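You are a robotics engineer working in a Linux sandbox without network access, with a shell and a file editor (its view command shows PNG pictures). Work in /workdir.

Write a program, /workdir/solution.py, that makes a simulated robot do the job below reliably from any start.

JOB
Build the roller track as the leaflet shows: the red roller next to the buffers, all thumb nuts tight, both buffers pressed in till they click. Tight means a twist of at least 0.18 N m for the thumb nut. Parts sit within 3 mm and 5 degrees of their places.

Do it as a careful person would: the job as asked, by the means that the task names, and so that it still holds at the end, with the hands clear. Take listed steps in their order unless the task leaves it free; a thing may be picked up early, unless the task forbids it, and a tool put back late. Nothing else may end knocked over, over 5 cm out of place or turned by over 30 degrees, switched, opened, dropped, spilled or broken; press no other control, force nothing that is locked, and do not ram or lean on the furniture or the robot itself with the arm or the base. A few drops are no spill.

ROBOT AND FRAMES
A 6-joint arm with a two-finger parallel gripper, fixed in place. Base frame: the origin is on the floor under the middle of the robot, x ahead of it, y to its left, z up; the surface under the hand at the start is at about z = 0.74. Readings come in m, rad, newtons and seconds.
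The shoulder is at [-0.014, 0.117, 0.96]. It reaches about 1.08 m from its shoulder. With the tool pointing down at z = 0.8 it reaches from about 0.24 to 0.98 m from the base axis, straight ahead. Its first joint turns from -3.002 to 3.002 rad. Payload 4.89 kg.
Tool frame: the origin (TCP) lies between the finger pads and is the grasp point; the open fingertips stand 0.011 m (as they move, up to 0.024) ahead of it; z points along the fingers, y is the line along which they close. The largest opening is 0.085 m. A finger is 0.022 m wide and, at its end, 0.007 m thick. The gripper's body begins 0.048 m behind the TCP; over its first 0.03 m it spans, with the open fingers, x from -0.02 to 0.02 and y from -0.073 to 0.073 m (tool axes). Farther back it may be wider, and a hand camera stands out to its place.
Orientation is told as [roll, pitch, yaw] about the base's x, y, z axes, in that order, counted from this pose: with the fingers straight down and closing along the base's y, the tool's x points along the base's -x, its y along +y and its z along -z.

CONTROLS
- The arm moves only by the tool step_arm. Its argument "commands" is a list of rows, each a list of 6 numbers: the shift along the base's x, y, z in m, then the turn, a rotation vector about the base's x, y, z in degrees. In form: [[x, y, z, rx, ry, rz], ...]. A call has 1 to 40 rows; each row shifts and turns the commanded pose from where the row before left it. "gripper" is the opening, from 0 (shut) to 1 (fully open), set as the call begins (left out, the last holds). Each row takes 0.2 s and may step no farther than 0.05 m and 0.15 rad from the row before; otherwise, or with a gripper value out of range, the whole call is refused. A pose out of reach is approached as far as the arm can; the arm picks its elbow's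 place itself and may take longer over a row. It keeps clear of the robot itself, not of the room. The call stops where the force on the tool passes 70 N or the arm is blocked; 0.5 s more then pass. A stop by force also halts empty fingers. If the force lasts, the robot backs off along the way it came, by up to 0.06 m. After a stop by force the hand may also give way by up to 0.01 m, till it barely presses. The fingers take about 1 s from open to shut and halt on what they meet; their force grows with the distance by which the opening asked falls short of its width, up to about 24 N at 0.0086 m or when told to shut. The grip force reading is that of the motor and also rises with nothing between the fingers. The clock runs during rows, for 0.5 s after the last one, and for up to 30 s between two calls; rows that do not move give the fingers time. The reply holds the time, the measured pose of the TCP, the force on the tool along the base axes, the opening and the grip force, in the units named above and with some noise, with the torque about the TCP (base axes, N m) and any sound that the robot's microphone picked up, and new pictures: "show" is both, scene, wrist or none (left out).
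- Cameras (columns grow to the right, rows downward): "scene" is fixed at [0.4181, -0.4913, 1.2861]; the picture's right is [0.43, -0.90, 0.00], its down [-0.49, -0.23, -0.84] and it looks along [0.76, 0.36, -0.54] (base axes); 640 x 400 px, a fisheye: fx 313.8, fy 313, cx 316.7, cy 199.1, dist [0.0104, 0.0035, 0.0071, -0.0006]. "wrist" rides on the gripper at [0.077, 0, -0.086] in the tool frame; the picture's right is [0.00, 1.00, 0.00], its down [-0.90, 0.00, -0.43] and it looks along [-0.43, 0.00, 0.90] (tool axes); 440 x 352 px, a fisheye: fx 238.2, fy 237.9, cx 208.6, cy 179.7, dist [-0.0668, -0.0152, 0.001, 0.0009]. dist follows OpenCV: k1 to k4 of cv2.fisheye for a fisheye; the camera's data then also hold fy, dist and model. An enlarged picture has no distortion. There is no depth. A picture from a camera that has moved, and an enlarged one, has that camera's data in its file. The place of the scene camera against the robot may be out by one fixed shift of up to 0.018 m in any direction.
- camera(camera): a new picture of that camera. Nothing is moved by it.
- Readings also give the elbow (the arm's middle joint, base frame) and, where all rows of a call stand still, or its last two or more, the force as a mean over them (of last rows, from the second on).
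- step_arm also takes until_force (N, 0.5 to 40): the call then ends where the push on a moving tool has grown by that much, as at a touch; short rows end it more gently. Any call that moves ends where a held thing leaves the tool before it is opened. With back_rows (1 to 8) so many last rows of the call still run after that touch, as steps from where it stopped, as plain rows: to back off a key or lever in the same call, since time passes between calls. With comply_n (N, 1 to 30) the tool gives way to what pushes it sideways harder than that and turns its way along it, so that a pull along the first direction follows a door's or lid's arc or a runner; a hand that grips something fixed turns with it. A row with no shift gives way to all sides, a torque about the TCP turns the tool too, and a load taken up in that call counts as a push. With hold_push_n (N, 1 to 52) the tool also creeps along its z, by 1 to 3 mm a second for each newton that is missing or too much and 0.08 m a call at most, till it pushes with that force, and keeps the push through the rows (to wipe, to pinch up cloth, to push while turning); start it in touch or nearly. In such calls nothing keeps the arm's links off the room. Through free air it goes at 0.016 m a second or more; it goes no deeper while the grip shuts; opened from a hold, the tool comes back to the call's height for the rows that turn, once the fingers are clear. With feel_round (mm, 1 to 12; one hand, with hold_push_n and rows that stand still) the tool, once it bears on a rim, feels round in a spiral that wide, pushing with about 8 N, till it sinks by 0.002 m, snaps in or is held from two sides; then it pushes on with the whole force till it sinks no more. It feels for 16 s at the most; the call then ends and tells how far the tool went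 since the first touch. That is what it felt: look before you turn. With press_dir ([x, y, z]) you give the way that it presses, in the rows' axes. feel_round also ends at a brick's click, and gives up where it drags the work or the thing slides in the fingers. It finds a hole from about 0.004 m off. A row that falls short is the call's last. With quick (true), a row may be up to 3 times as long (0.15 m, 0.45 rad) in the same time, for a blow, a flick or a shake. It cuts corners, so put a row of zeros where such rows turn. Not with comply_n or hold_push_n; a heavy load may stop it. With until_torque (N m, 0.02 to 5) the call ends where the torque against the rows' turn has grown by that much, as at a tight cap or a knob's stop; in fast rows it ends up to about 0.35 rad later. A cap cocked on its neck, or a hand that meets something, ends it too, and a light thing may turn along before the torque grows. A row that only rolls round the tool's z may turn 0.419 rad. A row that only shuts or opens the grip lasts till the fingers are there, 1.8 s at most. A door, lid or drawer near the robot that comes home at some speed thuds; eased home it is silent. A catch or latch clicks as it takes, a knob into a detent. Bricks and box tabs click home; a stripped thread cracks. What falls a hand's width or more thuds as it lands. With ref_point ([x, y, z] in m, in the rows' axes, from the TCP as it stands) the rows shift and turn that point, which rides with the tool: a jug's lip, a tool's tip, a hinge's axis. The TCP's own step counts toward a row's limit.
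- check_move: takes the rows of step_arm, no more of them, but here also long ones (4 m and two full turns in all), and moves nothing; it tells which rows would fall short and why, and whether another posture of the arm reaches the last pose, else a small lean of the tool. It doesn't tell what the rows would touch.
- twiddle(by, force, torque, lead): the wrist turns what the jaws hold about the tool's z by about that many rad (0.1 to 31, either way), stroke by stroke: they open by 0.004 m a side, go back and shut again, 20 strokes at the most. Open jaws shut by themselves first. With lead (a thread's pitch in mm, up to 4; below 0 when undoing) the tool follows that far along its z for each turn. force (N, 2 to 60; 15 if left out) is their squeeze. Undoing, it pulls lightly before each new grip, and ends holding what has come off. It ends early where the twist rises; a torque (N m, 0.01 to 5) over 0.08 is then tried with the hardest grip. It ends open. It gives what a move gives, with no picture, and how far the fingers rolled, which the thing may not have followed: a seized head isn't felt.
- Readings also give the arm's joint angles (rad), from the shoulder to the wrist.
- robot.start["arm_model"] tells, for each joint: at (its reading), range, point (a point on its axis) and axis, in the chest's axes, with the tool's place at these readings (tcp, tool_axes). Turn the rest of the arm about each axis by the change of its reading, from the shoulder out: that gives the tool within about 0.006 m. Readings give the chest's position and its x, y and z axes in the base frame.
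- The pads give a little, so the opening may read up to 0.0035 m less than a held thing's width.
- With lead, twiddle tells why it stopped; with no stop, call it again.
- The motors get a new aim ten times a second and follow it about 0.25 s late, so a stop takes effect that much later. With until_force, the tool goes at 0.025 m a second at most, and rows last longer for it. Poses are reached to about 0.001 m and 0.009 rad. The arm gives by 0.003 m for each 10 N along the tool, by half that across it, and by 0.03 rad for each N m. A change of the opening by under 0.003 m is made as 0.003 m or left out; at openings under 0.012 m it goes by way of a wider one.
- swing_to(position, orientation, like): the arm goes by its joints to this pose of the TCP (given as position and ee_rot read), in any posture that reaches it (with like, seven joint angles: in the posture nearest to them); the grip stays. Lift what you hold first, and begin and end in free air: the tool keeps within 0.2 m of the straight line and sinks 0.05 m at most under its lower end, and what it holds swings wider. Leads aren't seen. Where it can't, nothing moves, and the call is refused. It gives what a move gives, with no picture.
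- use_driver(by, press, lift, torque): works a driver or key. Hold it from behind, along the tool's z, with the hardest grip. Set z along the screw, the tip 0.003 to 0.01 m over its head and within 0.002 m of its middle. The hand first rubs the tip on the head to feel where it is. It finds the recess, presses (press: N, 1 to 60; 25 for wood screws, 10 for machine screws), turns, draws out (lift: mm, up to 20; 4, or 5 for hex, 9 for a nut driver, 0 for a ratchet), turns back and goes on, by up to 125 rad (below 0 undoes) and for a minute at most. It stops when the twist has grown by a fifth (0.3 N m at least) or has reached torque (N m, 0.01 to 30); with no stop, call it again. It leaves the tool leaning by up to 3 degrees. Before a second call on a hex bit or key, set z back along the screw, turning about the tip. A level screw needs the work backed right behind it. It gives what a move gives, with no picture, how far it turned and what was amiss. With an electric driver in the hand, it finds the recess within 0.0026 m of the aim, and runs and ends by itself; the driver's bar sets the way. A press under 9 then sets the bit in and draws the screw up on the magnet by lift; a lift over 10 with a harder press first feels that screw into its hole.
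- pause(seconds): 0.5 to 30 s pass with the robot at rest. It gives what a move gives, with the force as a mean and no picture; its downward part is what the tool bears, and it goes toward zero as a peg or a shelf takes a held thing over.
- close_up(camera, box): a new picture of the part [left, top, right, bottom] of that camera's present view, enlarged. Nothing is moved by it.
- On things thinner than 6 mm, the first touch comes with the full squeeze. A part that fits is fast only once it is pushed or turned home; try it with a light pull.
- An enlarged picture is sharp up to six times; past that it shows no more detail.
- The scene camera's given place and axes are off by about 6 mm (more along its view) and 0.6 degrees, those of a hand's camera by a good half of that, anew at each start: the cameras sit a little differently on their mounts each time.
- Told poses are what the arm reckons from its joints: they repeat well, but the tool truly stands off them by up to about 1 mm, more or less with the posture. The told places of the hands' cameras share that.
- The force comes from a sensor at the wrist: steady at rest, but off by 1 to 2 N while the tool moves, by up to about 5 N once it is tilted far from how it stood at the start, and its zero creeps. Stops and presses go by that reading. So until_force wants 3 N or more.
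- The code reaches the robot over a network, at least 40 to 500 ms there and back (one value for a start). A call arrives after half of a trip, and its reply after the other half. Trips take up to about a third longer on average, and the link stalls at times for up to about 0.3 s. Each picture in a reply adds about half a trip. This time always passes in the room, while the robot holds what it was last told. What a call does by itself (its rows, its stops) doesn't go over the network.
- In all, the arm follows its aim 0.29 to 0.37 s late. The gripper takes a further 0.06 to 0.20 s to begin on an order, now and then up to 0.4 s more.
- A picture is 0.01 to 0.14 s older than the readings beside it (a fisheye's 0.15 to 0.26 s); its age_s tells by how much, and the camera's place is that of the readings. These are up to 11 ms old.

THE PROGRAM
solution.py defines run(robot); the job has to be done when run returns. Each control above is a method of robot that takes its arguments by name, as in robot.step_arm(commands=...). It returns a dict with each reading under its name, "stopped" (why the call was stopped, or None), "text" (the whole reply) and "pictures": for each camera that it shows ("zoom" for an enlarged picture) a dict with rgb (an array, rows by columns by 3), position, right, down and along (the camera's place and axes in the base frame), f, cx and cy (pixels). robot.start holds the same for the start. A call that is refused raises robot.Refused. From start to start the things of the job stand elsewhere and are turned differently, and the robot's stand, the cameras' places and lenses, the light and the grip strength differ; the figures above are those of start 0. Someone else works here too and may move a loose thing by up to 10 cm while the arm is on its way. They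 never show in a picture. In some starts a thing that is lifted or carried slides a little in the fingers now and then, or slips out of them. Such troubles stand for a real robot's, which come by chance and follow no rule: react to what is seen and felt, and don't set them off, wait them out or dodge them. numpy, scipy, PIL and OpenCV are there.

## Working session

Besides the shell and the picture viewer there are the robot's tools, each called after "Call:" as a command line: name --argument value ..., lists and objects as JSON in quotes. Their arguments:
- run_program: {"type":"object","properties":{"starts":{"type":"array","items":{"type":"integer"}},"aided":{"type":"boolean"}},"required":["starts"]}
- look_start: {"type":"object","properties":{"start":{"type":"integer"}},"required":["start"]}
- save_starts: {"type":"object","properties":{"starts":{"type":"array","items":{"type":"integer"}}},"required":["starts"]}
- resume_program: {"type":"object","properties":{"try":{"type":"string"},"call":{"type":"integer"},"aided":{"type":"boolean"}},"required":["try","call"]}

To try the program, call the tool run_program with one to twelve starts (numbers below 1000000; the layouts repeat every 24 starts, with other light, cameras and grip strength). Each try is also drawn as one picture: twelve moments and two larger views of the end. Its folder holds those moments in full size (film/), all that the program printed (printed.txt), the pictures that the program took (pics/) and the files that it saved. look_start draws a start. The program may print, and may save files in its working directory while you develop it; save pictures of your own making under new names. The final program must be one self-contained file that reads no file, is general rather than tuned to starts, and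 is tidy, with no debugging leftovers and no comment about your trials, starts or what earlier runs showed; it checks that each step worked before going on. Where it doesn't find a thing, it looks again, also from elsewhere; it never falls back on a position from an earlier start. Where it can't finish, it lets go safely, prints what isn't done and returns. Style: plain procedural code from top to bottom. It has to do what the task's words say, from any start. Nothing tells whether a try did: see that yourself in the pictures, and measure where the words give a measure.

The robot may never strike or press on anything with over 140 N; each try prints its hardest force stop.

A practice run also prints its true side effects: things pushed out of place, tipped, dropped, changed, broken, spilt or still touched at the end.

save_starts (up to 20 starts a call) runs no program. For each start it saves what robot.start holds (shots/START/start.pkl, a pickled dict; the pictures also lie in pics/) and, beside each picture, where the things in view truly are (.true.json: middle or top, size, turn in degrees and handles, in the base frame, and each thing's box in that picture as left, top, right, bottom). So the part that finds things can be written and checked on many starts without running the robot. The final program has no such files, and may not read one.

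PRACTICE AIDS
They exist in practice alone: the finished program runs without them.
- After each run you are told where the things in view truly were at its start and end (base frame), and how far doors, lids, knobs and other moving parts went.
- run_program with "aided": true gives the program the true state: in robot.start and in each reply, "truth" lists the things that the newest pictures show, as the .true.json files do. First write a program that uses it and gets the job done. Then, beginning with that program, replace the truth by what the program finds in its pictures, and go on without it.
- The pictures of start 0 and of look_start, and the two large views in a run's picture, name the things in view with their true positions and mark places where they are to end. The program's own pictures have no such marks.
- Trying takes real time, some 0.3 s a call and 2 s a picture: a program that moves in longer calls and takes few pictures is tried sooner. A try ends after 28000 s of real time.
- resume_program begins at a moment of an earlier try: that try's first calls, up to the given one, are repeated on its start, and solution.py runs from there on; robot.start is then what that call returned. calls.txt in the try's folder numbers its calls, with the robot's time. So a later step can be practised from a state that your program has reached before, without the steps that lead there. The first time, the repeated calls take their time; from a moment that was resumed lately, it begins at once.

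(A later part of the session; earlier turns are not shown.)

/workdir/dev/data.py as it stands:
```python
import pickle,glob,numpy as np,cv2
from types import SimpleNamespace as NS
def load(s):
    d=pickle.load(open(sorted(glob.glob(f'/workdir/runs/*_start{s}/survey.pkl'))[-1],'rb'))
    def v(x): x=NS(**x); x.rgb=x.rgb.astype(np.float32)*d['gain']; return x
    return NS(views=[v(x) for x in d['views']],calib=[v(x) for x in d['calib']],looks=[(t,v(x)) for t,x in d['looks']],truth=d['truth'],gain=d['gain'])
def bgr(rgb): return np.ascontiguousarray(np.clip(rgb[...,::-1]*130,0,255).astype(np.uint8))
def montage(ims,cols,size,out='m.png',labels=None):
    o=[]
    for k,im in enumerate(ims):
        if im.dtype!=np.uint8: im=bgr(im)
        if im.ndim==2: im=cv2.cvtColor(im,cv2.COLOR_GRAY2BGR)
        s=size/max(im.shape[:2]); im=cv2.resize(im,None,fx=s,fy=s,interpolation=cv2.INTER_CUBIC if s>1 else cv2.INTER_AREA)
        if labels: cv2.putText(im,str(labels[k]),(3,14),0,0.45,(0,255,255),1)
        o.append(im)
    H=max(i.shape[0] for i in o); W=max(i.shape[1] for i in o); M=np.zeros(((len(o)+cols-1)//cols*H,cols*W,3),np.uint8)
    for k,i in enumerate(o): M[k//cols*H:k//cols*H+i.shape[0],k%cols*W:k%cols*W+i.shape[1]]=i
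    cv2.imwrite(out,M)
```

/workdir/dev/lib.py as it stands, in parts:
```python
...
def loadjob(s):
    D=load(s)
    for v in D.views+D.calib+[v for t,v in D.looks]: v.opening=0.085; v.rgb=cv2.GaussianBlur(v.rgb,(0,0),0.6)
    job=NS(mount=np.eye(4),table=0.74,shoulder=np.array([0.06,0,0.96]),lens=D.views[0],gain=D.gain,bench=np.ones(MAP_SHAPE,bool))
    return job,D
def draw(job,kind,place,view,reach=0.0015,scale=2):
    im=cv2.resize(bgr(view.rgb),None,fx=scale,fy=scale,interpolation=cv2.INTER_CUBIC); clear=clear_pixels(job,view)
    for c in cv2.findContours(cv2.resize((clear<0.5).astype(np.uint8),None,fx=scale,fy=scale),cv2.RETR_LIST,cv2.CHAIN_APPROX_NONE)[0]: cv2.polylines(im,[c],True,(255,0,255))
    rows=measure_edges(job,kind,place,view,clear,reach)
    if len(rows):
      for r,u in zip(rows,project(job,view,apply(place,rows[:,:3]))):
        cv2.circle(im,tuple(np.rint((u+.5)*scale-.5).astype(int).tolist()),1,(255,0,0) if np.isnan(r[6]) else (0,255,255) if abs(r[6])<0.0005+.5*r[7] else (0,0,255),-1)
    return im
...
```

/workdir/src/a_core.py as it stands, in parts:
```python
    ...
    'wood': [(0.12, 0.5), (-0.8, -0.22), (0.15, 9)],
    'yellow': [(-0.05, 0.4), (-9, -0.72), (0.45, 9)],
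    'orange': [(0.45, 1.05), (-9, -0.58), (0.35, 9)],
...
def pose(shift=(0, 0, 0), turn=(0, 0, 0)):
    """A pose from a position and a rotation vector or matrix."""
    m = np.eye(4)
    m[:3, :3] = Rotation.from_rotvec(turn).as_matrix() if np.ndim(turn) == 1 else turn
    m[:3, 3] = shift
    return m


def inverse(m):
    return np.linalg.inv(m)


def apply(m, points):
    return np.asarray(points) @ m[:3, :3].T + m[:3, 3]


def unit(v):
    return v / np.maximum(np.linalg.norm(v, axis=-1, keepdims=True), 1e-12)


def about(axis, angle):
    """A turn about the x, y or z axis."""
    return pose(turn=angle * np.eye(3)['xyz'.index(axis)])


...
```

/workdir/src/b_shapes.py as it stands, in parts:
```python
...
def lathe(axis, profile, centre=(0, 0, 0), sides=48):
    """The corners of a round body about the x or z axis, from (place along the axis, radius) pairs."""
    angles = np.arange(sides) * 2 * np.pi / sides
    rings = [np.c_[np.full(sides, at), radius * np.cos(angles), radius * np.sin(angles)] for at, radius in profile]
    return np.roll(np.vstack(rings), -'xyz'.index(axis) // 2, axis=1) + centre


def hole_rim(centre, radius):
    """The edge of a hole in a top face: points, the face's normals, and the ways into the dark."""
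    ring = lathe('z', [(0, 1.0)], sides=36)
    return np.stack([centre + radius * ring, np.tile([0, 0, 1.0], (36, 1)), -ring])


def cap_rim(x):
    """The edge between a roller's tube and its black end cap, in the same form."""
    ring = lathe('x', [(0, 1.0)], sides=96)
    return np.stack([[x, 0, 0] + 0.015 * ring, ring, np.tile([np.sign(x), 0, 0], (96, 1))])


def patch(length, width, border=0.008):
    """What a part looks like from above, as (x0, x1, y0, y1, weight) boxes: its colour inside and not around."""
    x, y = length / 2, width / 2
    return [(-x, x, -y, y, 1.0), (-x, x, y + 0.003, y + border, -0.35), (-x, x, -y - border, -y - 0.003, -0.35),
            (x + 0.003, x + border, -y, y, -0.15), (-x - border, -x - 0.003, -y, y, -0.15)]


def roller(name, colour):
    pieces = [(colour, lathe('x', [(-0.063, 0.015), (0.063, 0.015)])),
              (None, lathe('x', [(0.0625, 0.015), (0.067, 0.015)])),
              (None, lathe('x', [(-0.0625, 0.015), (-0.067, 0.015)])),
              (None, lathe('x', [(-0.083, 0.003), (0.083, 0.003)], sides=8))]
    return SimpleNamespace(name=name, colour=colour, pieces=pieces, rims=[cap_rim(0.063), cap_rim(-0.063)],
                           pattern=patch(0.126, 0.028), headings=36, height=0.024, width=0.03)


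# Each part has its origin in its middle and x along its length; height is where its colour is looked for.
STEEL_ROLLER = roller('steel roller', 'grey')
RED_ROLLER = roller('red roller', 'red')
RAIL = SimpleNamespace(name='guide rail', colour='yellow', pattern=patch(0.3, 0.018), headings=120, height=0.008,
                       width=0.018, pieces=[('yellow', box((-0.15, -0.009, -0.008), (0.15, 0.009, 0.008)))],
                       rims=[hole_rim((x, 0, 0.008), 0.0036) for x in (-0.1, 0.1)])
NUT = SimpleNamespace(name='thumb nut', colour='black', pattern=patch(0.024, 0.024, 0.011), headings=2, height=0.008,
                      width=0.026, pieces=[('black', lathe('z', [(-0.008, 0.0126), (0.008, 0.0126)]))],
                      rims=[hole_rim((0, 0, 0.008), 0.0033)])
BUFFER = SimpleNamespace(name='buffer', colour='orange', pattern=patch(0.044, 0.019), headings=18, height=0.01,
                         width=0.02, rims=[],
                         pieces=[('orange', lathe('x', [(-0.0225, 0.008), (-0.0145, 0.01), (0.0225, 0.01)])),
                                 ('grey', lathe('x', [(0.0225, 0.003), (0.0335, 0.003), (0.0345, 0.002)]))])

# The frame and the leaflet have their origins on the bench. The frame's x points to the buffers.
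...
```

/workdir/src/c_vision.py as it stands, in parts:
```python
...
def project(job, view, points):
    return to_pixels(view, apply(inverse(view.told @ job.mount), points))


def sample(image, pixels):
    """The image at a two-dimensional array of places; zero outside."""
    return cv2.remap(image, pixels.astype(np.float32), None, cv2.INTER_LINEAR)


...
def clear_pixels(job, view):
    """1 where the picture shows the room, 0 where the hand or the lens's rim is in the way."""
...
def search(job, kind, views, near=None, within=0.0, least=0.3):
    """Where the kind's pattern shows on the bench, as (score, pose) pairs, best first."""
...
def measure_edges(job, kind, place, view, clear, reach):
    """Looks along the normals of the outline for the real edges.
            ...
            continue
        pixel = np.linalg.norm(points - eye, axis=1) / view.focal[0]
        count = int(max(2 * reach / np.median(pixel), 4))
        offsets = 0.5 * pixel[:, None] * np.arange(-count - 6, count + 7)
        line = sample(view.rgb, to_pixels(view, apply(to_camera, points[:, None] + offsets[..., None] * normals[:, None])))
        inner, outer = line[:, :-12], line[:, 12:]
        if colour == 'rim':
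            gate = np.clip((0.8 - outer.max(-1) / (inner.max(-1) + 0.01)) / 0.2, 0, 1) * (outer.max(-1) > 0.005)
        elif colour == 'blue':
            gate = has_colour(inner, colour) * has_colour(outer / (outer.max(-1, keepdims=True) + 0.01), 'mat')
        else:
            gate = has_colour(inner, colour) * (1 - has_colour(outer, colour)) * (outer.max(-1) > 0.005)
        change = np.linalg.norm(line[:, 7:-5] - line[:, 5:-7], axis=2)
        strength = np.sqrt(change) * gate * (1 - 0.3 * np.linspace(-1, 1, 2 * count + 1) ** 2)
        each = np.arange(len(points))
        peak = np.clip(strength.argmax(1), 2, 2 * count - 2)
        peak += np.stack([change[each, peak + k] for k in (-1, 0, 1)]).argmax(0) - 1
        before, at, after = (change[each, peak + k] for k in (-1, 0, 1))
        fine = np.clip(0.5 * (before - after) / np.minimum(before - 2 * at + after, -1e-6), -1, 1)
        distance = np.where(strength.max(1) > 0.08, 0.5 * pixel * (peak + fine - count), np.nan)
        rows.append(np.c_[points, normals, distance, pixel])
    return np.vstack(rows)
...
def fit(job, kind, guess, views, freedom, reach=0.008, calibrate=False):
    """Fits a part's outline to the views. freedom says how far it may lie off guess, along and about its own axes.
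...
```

```bash
cd /workdir && python - <<'E'
s=open('src/b_shapes.py').read()
s=s.replace('''def patch(length, width, border=0.008):''','''def patch(length, width, ends=0.15):''')
s=s.replace('''    x, y = length / 2, width / 2
    return [(-x, x, -y, y, 1.0), (-x, x, y + 0.003, y + border, -0.35), (-x, x, -y - border, -y - 0.003, -0.35),
            (x + 0.003, x + border, -y, y, -0.15), (-x - border, -x - 0.003, -y, y, -0.15)]''','''    x, y = length / 2, width / 2
    return [(-x, x, -y, y, 1.0), (-x, x, y + 0.004, y + 0.01, -0.4), (-x, x, -y - 0.01, -y - 0.004, -0.4),
            (x + 0.004, x + 0.01, -y, y, -ends), (-x - 0.01, -x - 0.004, -y, y, -ends)]''')
s=s.replace("patch(0.024, 0.024, 0.011)","patch(0.024, 0.024, 0.4)")
s=s.replace('''pattern=patch(0.126, 0.028), headings=36, height=0.024, width=0.03)


# Each part has its origin in its middle and x along its length; height is where its colour is looked for.
''','''pattern=patch(0.126, 0.028), headings=36, height=0.024, width=0.03,
                           rests=[(z, (0, 0, 0), (0.03, 0.03, 0.03, 0, 0.2, 0.2)) for z in (0.022, 0.05)])


# Each part has its origin in its middle and x along its length. Its colour is looked for at height over the bench.
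# rests lists the ways in which it may lie: height, turn, and how far it may be off along and about its own axes.
FLAT = (0.03, 0.03, 0, 0, 0, 0.2)
''')
s=s.replace('''rims=[hole_rim((x, 0, 0.008), 0.0036) for x in (-0.1, 0.1)])''','''rims=[hole_rim((x, 0, 0.008), 0.0036) for x in (-0.1, 0.1)],
                       rests=[(0.008, (0, 0, 0), FLAT)])''')
s=s.replace('''rims=[hole_rim((0, 0, 0.008), 0.0033)])''','''rims=[hole_rim((0, 0, 0.008), 0.0033)],
                      rests=[(0.008, (0, 0, 0), (0.03, 0.03, 0, 0, 0, 0))])''')
s=s.replace('''width=0.02, rims=[],
''','''width=0.02, rims=[],
                         rests=[(0.01, (0, 0, 0), FLAT), (0.01, (0, 0, np.pi), FLAT),
                                (0.0375, (0, np.pi / 2, 0), (0.003, 0.03, 0.03, 0, 0, 0))],
''')
open('src/b_shapes.py','w').write(s)
open('src/c_vision.py','a').write('''def identify(job, kind, spot, views):
    """The pose of a part whose colour was seen at spot, and the share of its outline that bears it out."""
    sight = np.mean([view.told[:3, 3] for view in views], axis=0) - spot[:3, 3]
    fits = []
    for height, turn, freedom in kind.rests:
        guess = pose(sight * (height - kind.height) / sight[2]) @ spot @ pose(turn=turn)
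        guess[2, 3] = job.table + height
        fits.append((*fit(job, kind, guess, views, freedom), freedom))
    return max(fits, key=lambda result: result[1])


''')
E
cat > /tmp/t3.py <<'E'
exec(open('/workdir/dev/lib.py').read())
import time,collections
M=pickle.load(open('/workdir/dev/mounts.pkl','rb'))
K={'steel roller':STEEL_ROLLER,'red roller':RED_ROLLER,'guide rail':RAIL,'thumb nut':NUT,'rubber buffer':BUFFER}
R=collections.defaultdict(list); ims=[]; labs=[]; RES=collections.defaultdict(list)
for s in range(24,36):
    job,D=loadjob(s); job.mount=M[s][0]
    for t,v in D.looks:
        if t['name'] not in K: continue
        k=K[t['name']]; C=np.array(t['centre']); c=search(job,k,[v],C,0.025)
        if not c: print('none',s,t['name'],C); continue
        p,q,_=identify(job,k,c[0][1],[v]); ctr=apply(p,[0.006,0,0]) if k is BUFFER else p[:3,3]
        yaw=np.degrees(np.arctan2(p[1,0],p[0,0])); dy=(yaw-t['yaw'])%360-180 if k is BUFFER else (yaw-t['yaw']+(90 if k is RAIL else 0))%180-90
        R[k.name].append(np.r_[s,c[0][0],q,(ctr-C)*1e3,dy if k is not NUT and abs(p[2,0])<0.9 else 0,np.degrees(p[2,0])])
        if q<0.6 or abs(ctr-C).max()>0.004: ims.append(draw(job,k,p,v)); labs.append(str(R[k.name][-1]))
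        rows=measure_edges(job,k,p,v,clear_pixels(job,v),0.0015)
        for r in rows:
            if np.isnan(r[6]): continue
            if k is BUFFER: key=(int(r[0]*1e3//5*5),abs(r[3])>0.7,np.hypot(r[1],r[2])>0.004)
            elif k is NUT: key=(np.hypot(r[0],r[1])>0.005,r[2]>0)
            elif k is RAIL: key=('hole' if abs(r[1])<0.005 and abs(r[0])<0.11 else 'end' if abs(r[3])>0.7 else 'side',r[2]>0)
            else: key=(abs(r[3])>0.7,)
            RES[(k.name,)+tuple(str(a) for a in key)].append(r[6]*1e3)
for k,a in R.items():
    a=np.array(a); print(k,len(a)); print(np.percentile(a[:,1:],[0,10,50,90,100],axis=0))
for k in sorted(RES): print(k,len(RES[k]),np.percentile(RES[k],[25,50,75]))
print(len(ims)); montage(ims[:15],5,380,labels=labs)
E
python /tmp/t3.py
```

```text
none 32 thumb nut [0.63 0.32 0.75]
steel roller 60
[[   0.66    0.56   -7.04  -19.69 -149.72   -4.66  -16.23]
 [   0.69    0.66   -1.82   -1.17 -129.29   -1.21   -9.5 ]
 [   0.87    0.77    0.03    1.52    5.62    0.75   -0.19]
 [   0.89    0.94   11.09   21.28    8.78    2.49    9.73]
 [   0.9     0.96   54.99   32.07   18.9    12.74   39.85]]
buffer 24
[[  0.83   0.79  -1.98  -2.06  -0.    -0.58 -57.3 ]
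 [  0.9    0.81   0.06  -1.11   0.    -0.47  -0.  ]
 [  0.96   0.86   1.53   0.31   0.    -0.05  -0.  ]
 [  0.98   0.95   2.76   2.44   0.     0.24   0.  ]
 [  0.99   0.96   3.65   3.32   0.59  90.34   0.  ]]
guide rail 24
[[ 0.92  0.63 -0.51 -1.02 -0.   -0.67 -0.  ]
 [ 0.95  0.69  0.   -0.39 -0.   -0.46 -0.  ]
 [ 0.98  0.97  0.89  0.5   0.   -0.07 -0.  ]
 [ 0.99  0.98  2.43  2.62  0.    0.32  0.  ]
 [ 0.99  0.98  3.    3.15  0.    0.42  0.  ]]
thumb nut 47
[[ 0.58  0.65 -1.13 -1.   -0.    0.   -0.  ]
 [ 0.79  0.66 -0.63 -0.46 -0.    0.   -0.  ]
 [ 0.82  0.7   0.61  0.7  -0.    0.    0.  ]
 [ 0.85  0.74  2.24  2.92 -0.    0.    0.  ]
 [ 0.86  0.79  2.97  3.41 -0.    0.    0.  ]]
red roller 12
[[ 0.89  0.81 -2.39 -1.31  5.48 -1.78 -9.52]
 [ 0.9   0.84 -2.1  -1.04  5.64 -1.71 -9.16]
 [ 0.9   0.92 -0.92 -0.09  6.78 -1.01 -0.27]
 [ 0.92  0.94 -0.16  1.93  8.04 -0.02  8.3 ]
 [ 0.92  0.94  0.44  2.44  8.32  0.05  8.53]]
('buffer', '-10', 'False', 'True') 288 [-0.05 -0.01  0.02]
('buffer', '-15', 'False', 'True') 315 [-0.04  0.    0.05]
('buffer', '-20', 'False', 'True') 293 [0.05 0.11 0.16]
('buffer', '-25', 'False', 'True') 223 [-0.03  0.06  0.12]
('buffer', '-25', 'True', 'True') 450 [0.01 0.1  0.14]
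('buffer', '-5', 'False', 'True') 284 [-0.04 -0.01  0.03]
('buffer', '0', 'False', 'True') 286 [-0.04 -0.    0.04]
('buffer', '10', 'False', 'True') 282 [-0.05  0.    0.07]
('buffer', '15', 'False', 'True') 290 [-0.07  0.01  0.06]
('buffer', '20', 'False', 'False') 15 [-0.93  0.33  0.6 ]
('buffer', '20', 'False', 'True') 256 [-0.05  0.03  0.12]
('buffer', '20', 'True', 'True') 353 [0.34 0.57 0.74]
('buffer', '25', 'False', 'False') 209 [-0.78 -0.13  0.44]
('buffer', '30', 'False', 'False') 204 [-0.92 -0.5   0.01]
('buffer', '30', 'True', 'False') 166 [-1.16 -0.65 -0.22]
('buffer', '5', 'False', 'True') 288 [-0.04  0.    0.05]
('guide rail', 'end', 'False') 3 [-0.23 -0.19 -0.14]
('guide rail', 'end', 'True') 302 [0.01 0.09 0.29]
('guide rail', 'hole', 'True') 1728 [-0.04  0.12  0.36]
('guide rail', 'side', 'False') 2534 [-0.66 -0.18 -0.07]
('guide rail', 'side', 'True') 2586 [-0.11 -0.05 -0.01]
('red roller', 'False') 2067 [-0.41 -0.26 -0.08]
('red roller', 'True') 861 [0.02 0.49 0.89]
('steel roller', 'False') 10261 [-0.36 -0.17 -0.01]
('steel roller', 'True') 3394 [0.   0.4  0.93]
('thumb nut', 'False', 'True') 1690 [0.04 0.12 0.19]
('thumb nut', 'True', 'False') 1626 [-1.15 -0.87 -0.31]
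('thumb nut', 'True', 'True') 2819 [-0.45 -0.15  0.09]
70
```

View /workdir/m.png

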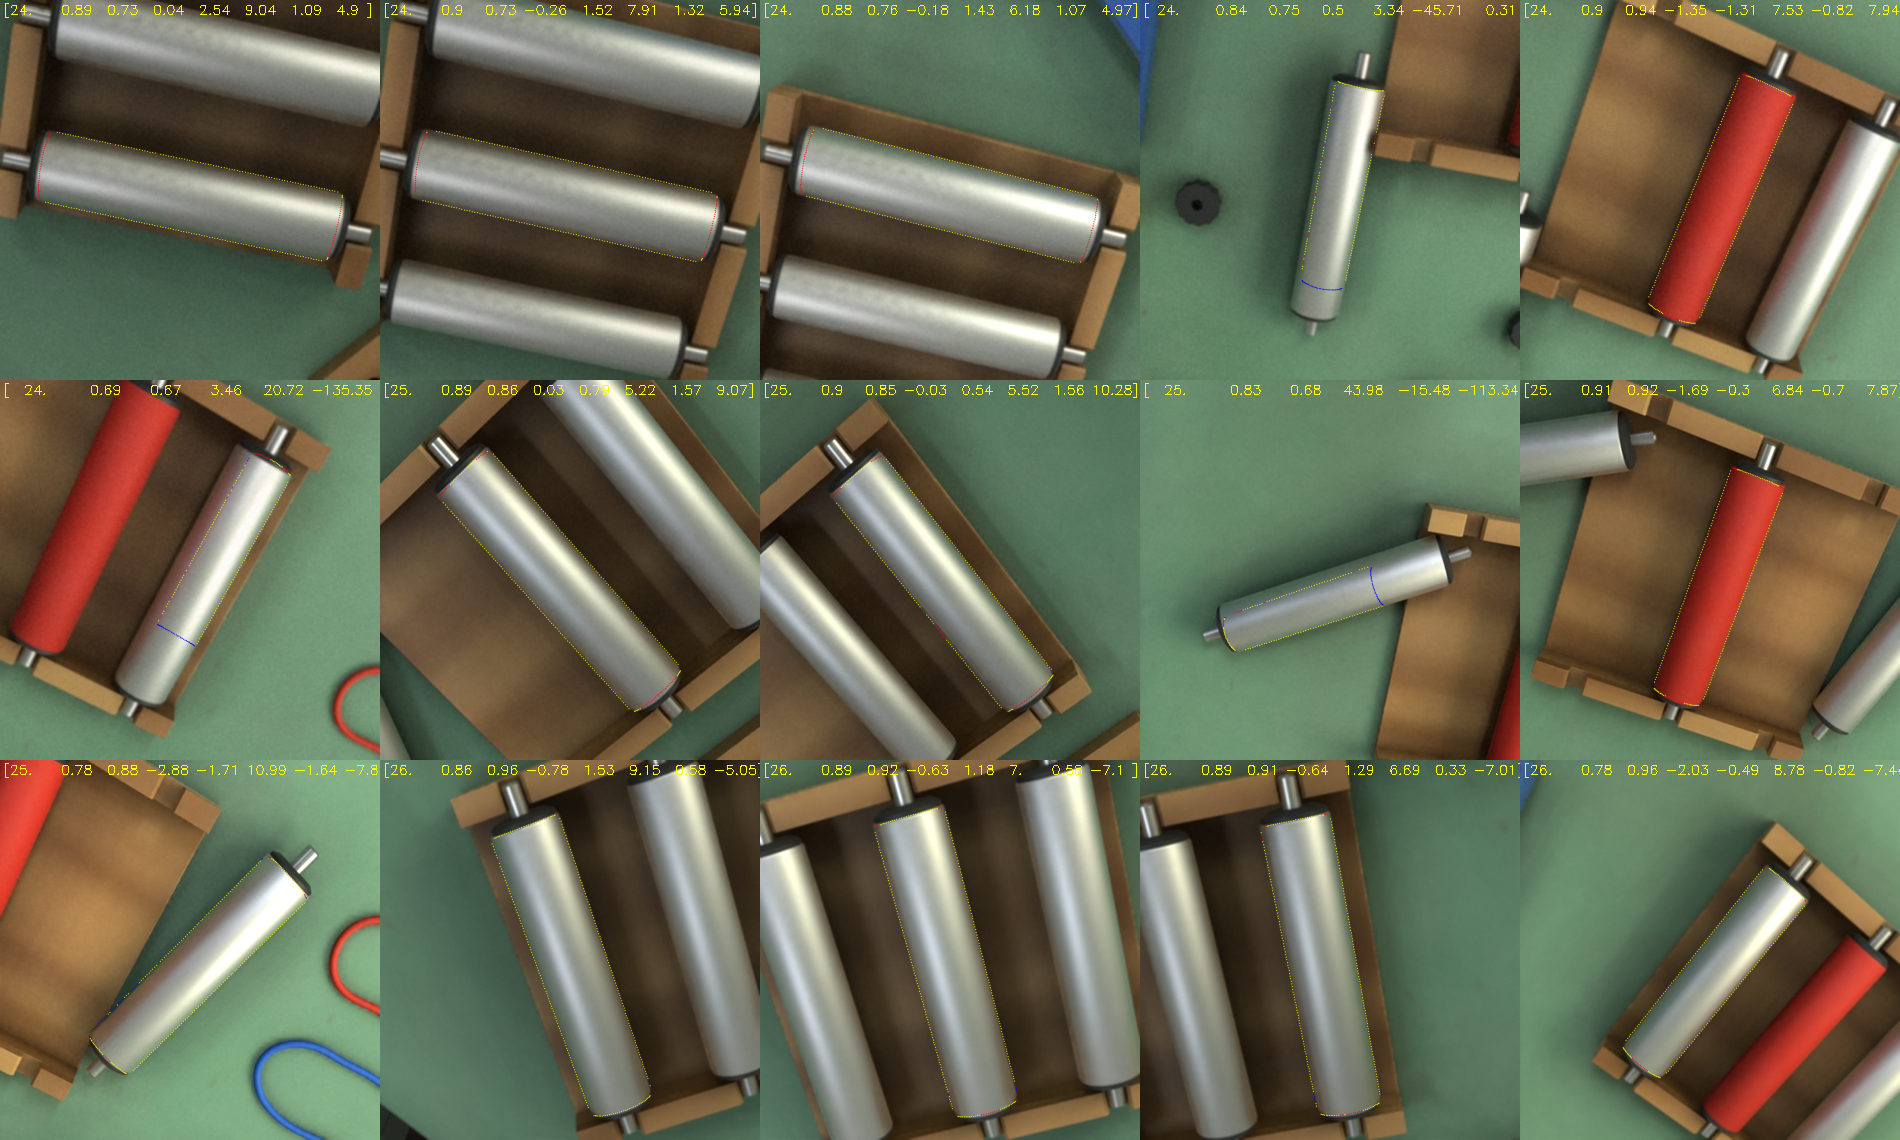

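```bash
cd /workdir && cat > /tmp/t4.py <<'E'
exec(open('/workdir/dev/lib.py').read())
M=pickle.load(open('/workdir/dev/mounts.pkl','rb'))
ims=[]
for s in (24,25,28,29,33):
    job,D=loadjob(s); job.mount=M[s][0]
    for t,v in D.looks:
        if t['name'] not in('steel roller','red roller') or t['centre'][2] not in (0.755,0.766): continue
        C=np.array(t['centre']); g=pose(C)@about('z',np.radians(t['yaw']+90))
        k=RED_ROLLER if 'red' in t['name'] else STEEL_ROLLER
        p,q=fit(job,k,g,[v],(0.03,0.03,0,0,0,0.2),0.004)
        eye=apply(inverse(p),(v.told@job.mount)[:3,3]); n=unit(np.cross(eye,[1,0,0]))
        X,Y=np.meshgrid(np.arange(-0.09,0.09,0.0003),np.arange(-0.0225,0.0225,0.0003))
        ims.append(sample(v.rgb,project(job,v,apply(p,X[...,None]*[1,0,0]+Y[...,None]*n))))
montage(ims[:27],3,600)
E
python /tmp/t4.py
```

```text
(no output)
```

View /workdir/m.png

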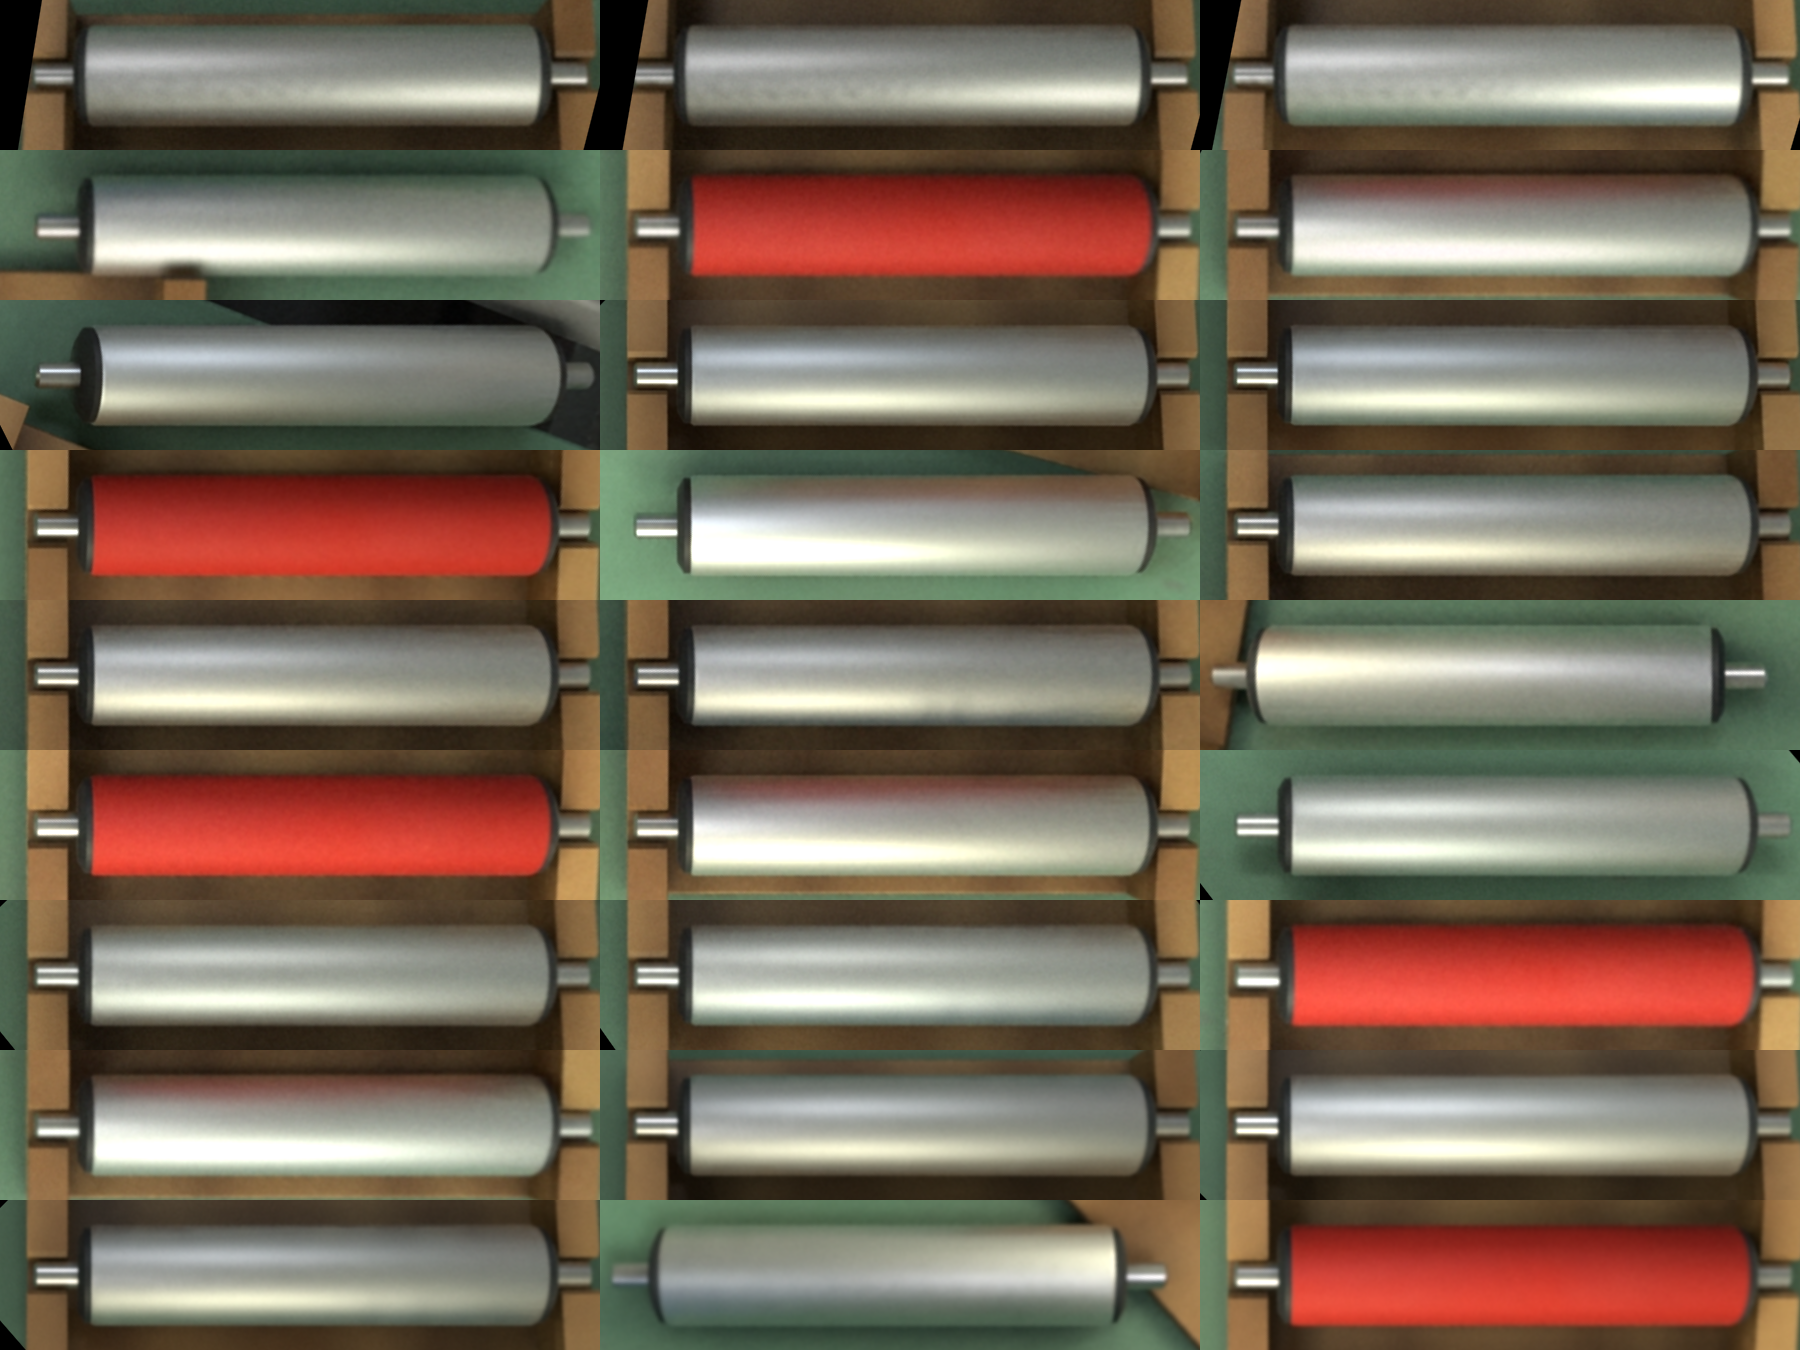

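```bash
cd /workdir && python - <<'E'
s=open('src/b_shapes.py').read()
a=s.index("def roller(name"); b=s.index("    return SimpleNamespace(name=name")
s=s[:a]+'''def roller(name, colour):
    pieces = [('steel' if colour == 'grey' else colour, lathe('x', [(-0.066, 0.015), (0.066, 0.015)]))]
    for end in (-1, 1):
        pieces += [(None, lathe('x', [(0.0655 * end, 0.015), (0.07 * end, 0.015)])),
                   ('steel', lathe('x', [(0.069 * end, 0.003), (0.083 * end, 0.003)], sides=24))]
'''+s[b:]
s=s.replace("cap_rim(0.063), cap_rim(-0.063)","cap_rim(0.066), cap_rim(-0.066)").replace("patch(0.126, 0.028)","patch(0.132, 0.028)")
s=s.replace("[(-0.0225, 0.008), (-0.0145, 0.01), (0.0225, 0.01)]","[(-0.0228, 0.0081), (-0.016, 0.01), (0.0228, 0.01)]").replace("[(0.0225, 0.003), (0.0335, 0.003), (0.0345, 0.002)]","[(0.0225, 0.003), (0.033, 0.003), (0.0343, 0.002)]")
open('src/b_shapes.py','w').write(s)
s=open('src/c_vision.py').read()
s=s.replace('''        elif colour == 'blue':''','''        elif colour == 'steel':
            gate = np.where(inner.sum(-1) > outer.sum(-1), 1.0, 0.6) * (outer.max(-1) > 0.005)
        elif colour == 'blue':''')
s=s.replace('''        strength = np.sqrt(change) * gate''','''        sharp = np.maximum(change - cv2.blur(change, (21, 1), borderType=cv2.BORDER_REPLICATE), 0)
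        strength = np.sqrt(sharp) * gate''')
open('src/c_vision.py','w').write(s)
E
python /tmp/t3.py | grep -v "^('buffer', '-\?[0-9]*', 'False', 'True"; python - <<'E'
exec(open('/workdir/dev/lib.py').read())
L=pickle.load(open('/workdir/runs/006_start0/geo0.pkl','rb')); print([l[0] for l in L])
L2=pickle.load(open('/workdir/runs/009_start0/geo.pkl','rb')); print([l[0] for l in L2])
ims=[np.clip(l[1]['rgb'][...,::-1]*1.6,0,255).astype(np.uint8) for l in L+L2 if 'nut' in l[0] or 'hover' in l[0]]
montage(ims[:8],4,440,'/workdir/m2.png')
E
```

```text
none 32 thumb nut [0.63 0.32 0.75]
steel roller 60
[[ 0.73  0.89 -1.64 -1.83 -1.67 -0.78 -3.2 ]
 [ 0.76  0.92 -0.62 -0.8  -0.92 -0.47 -0.97]
 [ 0.9   0.93  0.92  0.18  0.5  -0.07 -0.13]
 [ 0.94  0.95  1.87  2.02  1.6   0.4   0.6 ]
 [ 0.95  0.97  3.99  3.63  2.26  9.12  3.71]]
buffer 24
[[  0.83   0.83  -2.13  -2.45  -2.12  -0.58 -57.3 ]
 [  0.9    0.84  -0.02  -1.38  -0.    -0.42  -0.  ]
 [  0.96   0.88   1.55   0.27  -0.    -0.12  -0.  ]
 [  0.98   0.96   2.59   2.52   0.     0.31   0.  ]
 [  0.99   0.97   3.85   3.38   0.    90.42   0.  ]]
guide rail 24
[[ 0.92  0.63 -0.52 -1.   -0.   -0.67 -0.  ]
 [ 0.95  0.64 -0.   -0.39 -0.   -0.46 -0.  ]
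 [ 0.98  0.94  0.88  0.5   0.   -0.06 -0.  ]
 [ 0.99  0.98  2.43  2.63  0.    0.33  0.  ]
 [ 0.99  0.98  2.97  3.15  0.    0.42  0.  ]]
thumb nut 47
[[ 0.58  0.64 -1.16 -1.01 -0.    0.   -0.  ]
 [ 0.79  0.66 -0.67 -0.47 -0.    0.   -0.  ]
 [ 0.82  0.7   0.6   0.68 -0.    0.    0.  ]
 [ 0.85  0.73  2.19  2.88 -0.    0.    0.  ]
 [ 0.86  0.78  2.92  3.37 -0.    0.    0.  ]]
red roller 12
[[ 0.98  0.93 -0.91 -0.51 -1.17 -0.56 -0.35]
 [ 0.98  0.93 -0.68 -0.13 -0.88 -0.47 -0.34]
 [ 0.99  0.94  0.43  0.59 -0.03 -0.06 -0.  ]
 [ 0.99  0.95  1.29  2.96  1.13  0.41  0.46]
 [ 0.99  0.95  1.39  3.09  1.28  0.55  0.68]]
('buffer', '-25', 'True', 'True') 454 [-0.07  0.04  0.15]
('buffer', '20', 'False', 'False') 11 [-1.04  0.36  0.64]
('buffer', '20', 'True', 'True') 349 [-0.04  0.08  0.17]
('buffer', '25', 'False', 'False') 198 [-0.91  0.02  0.61]
('buffer', '30', 'False', 'False') 240 [-1.13 -0.5   0.01]
('buffer', '30', 'True', 'False') 84 [-1.07 -0.78 -0.42]
('guide rail', 'end', 'False') 3 [-0.25 -0.19 -0.14]
('guide rail', 'end', 'True') 303 [0.02 0.1  0.28]
('guide rail', 'hole', 'True') 1728 [-0.03  0.13  0.36]
('guide rail', 'side', 'False') 2533 [-1.82 -0.25 -0.08]
('guide rail', 'side', 'True') 2585 [-0.09 -0.04 -0.  ]
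('red roller', 'False') 2378 [-0.07 -0.01  0.04]
('red roller', 'True') 948 [-0.04  0.01  0.06]
('steel roller', 'False') 12947 [-0.05  0.    0.06]
('steel roller', 'True') 4727 [-0.05  0.01  0.05]
('thumb nut', 'False', 'True') 1689 [0.03 0.12 0.2 ]
('thumb nut', 'True', 'False') 1261 [-1.05 -0.66 -0.16]
('thumb nut', 'True', 'True') 2818 [-0.43 -0.14  0.1 ]
0
['whole0', 'whole88', 'whole-92', 'corner0', 'corner0', 'corner88', 'corner88', 'corner88', 'corner88', 'corner0', 'corner0', 'corner0', 'corner0', 'corner0', 'corner0', 'corner-92', 'corner-92', 'nut', 'nut', 'roller', 'roller', 'rollerend', 'rollerend', 'red', 'red', 'rail', 'rail', 'buf', 'buf']
['prenut', 'nut', 'nuton', 'tw', 'tw', 'tw', 'after', 'prenut', 'nut', 'nuton', 'tw', 'tw', 'tw', 'tw', 'tw', 'after']Traceback (most recent call last):
  File "/tmp/t3.py", line 27, in <module>
    print(len(ims)); montage(ims[:15],5,380,labels=labs)
                     ~~~~~~~^^^^^^^^^^^^^^^^^^^^^^^^^^^^
  File "/workdir/dev/data.py", line 16, in montage
    H=max(i.shape[0] for i in o); W=max(i.shape[1] for i in o); M=np.zeros(((len(o)+cols-1)//cols*H,cols*W,3),np.uint8)
ValueError: max() iterable argument is empty
```

View /workdir/m2.png

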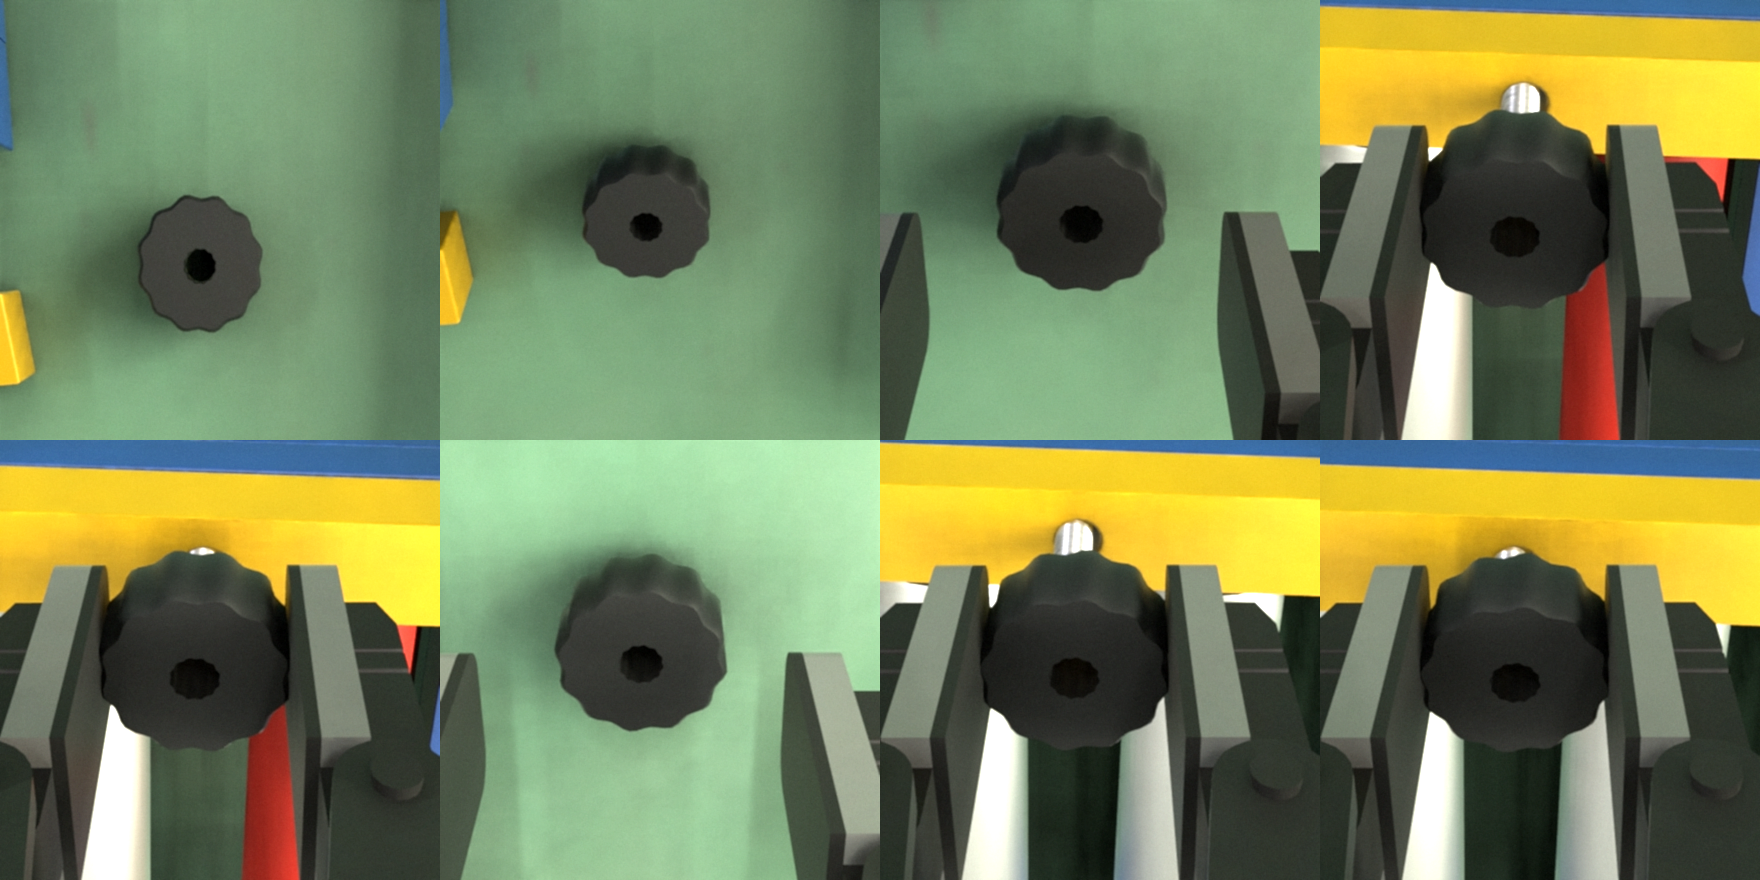

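```bash
cd /workdir && python - <<'E'
s=open('src/b_shapes.py').read()
s=s.replace("[(-0.008, 0.0126), (0.008, 0.0126)]","[(-0.008, 0.0124), (0.008, 0.0124)]").replace("hole_rim((0, 0, 0.008), 0.0033)","hole_rim((0, 0, 0.008), 0.0032)").replace("0.008), 0.0036)","0.008), 0.0035)")
open('src/b_shapes.py','w').write(s)
s=open('src/c_vision.py').read()
s=s.replace('''        elif colour == 'blue':''','''        elif colour == 'black':
            gate = (inner.max(-1) < 0.6) * (inner.sum(-1) < 0.85 * outer.sum(-1))
        elif colour == 'blue':''')
open('src/c_vision.py','w').write(s)
s=open('src/a_core.py').read()
s=s.replace("(-9, -0.72), (0.45, 9)","(-9, -0.72), (0.3, 9)")
open('src/a_core.py','w').write(s)
E
sed -i 's/^print(len(ims)).*//' /tmp/t3.py; python /tmp/t3.py | grep -A5 -E "^thumb|^guide|^\('thumb"; python - <<'E'
exec(open('/workdir/dev/lib.py').read())
M=pickle.load(open('/workdir/dev/mounts.pkl','rb'))
job,D=loadjob(32); job.mount=M[32][0]
ims=[v.rgb for t,v in D.looks if t['centre'][:2]==[0.63,0.316]]+[v.rgb for v in D.views[-4:]]
montage(ims,5,380,'/workdir/m2.png')
E
```

```text
guide rail 24
[[ 0.93  0.63 -0.52 -0.99 -0.   -0.67 -0.  ]
 [ 0.95  0.64 -0.01 -0.39 -0.   -0.46 -0.  ]
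 [ 0.98  0.94  0.89  0.52  0.   -0.06 -0.  ]
 [ 0.99  0.98  2.43  2.62  0.    0.33  0.  ]
 [ 0.99  0.98  2.97  3.17  0.    0.42  0.  ]]
thumb nut 47
[[ 0.58  0.67 -1.03 -0.94 -0.    0.   -0.  ]
 [ 0.79  0.72 -0.5  -0.42 -0.    0.    0.  ]
 [ 0.82  0.82  0.8   0.71 -0.    0.    0.  ]
 [ 0.85  0.85  2.38  3.02 -0.    0.    0.  ]
 [ 0.86  0.87  3.16  3.5  -0.    0.    0.  ]]
--
('thumb nut', 'False', 'True') 1689 [-0.06  0.01  0.1 ]
('thumb nut', 'True', 'False') 2346 [-0.9  -0.49 -0.07]
('thumb nut', 'True', 'True') 2768 [-0.34 -0.04  0.2 ]
```

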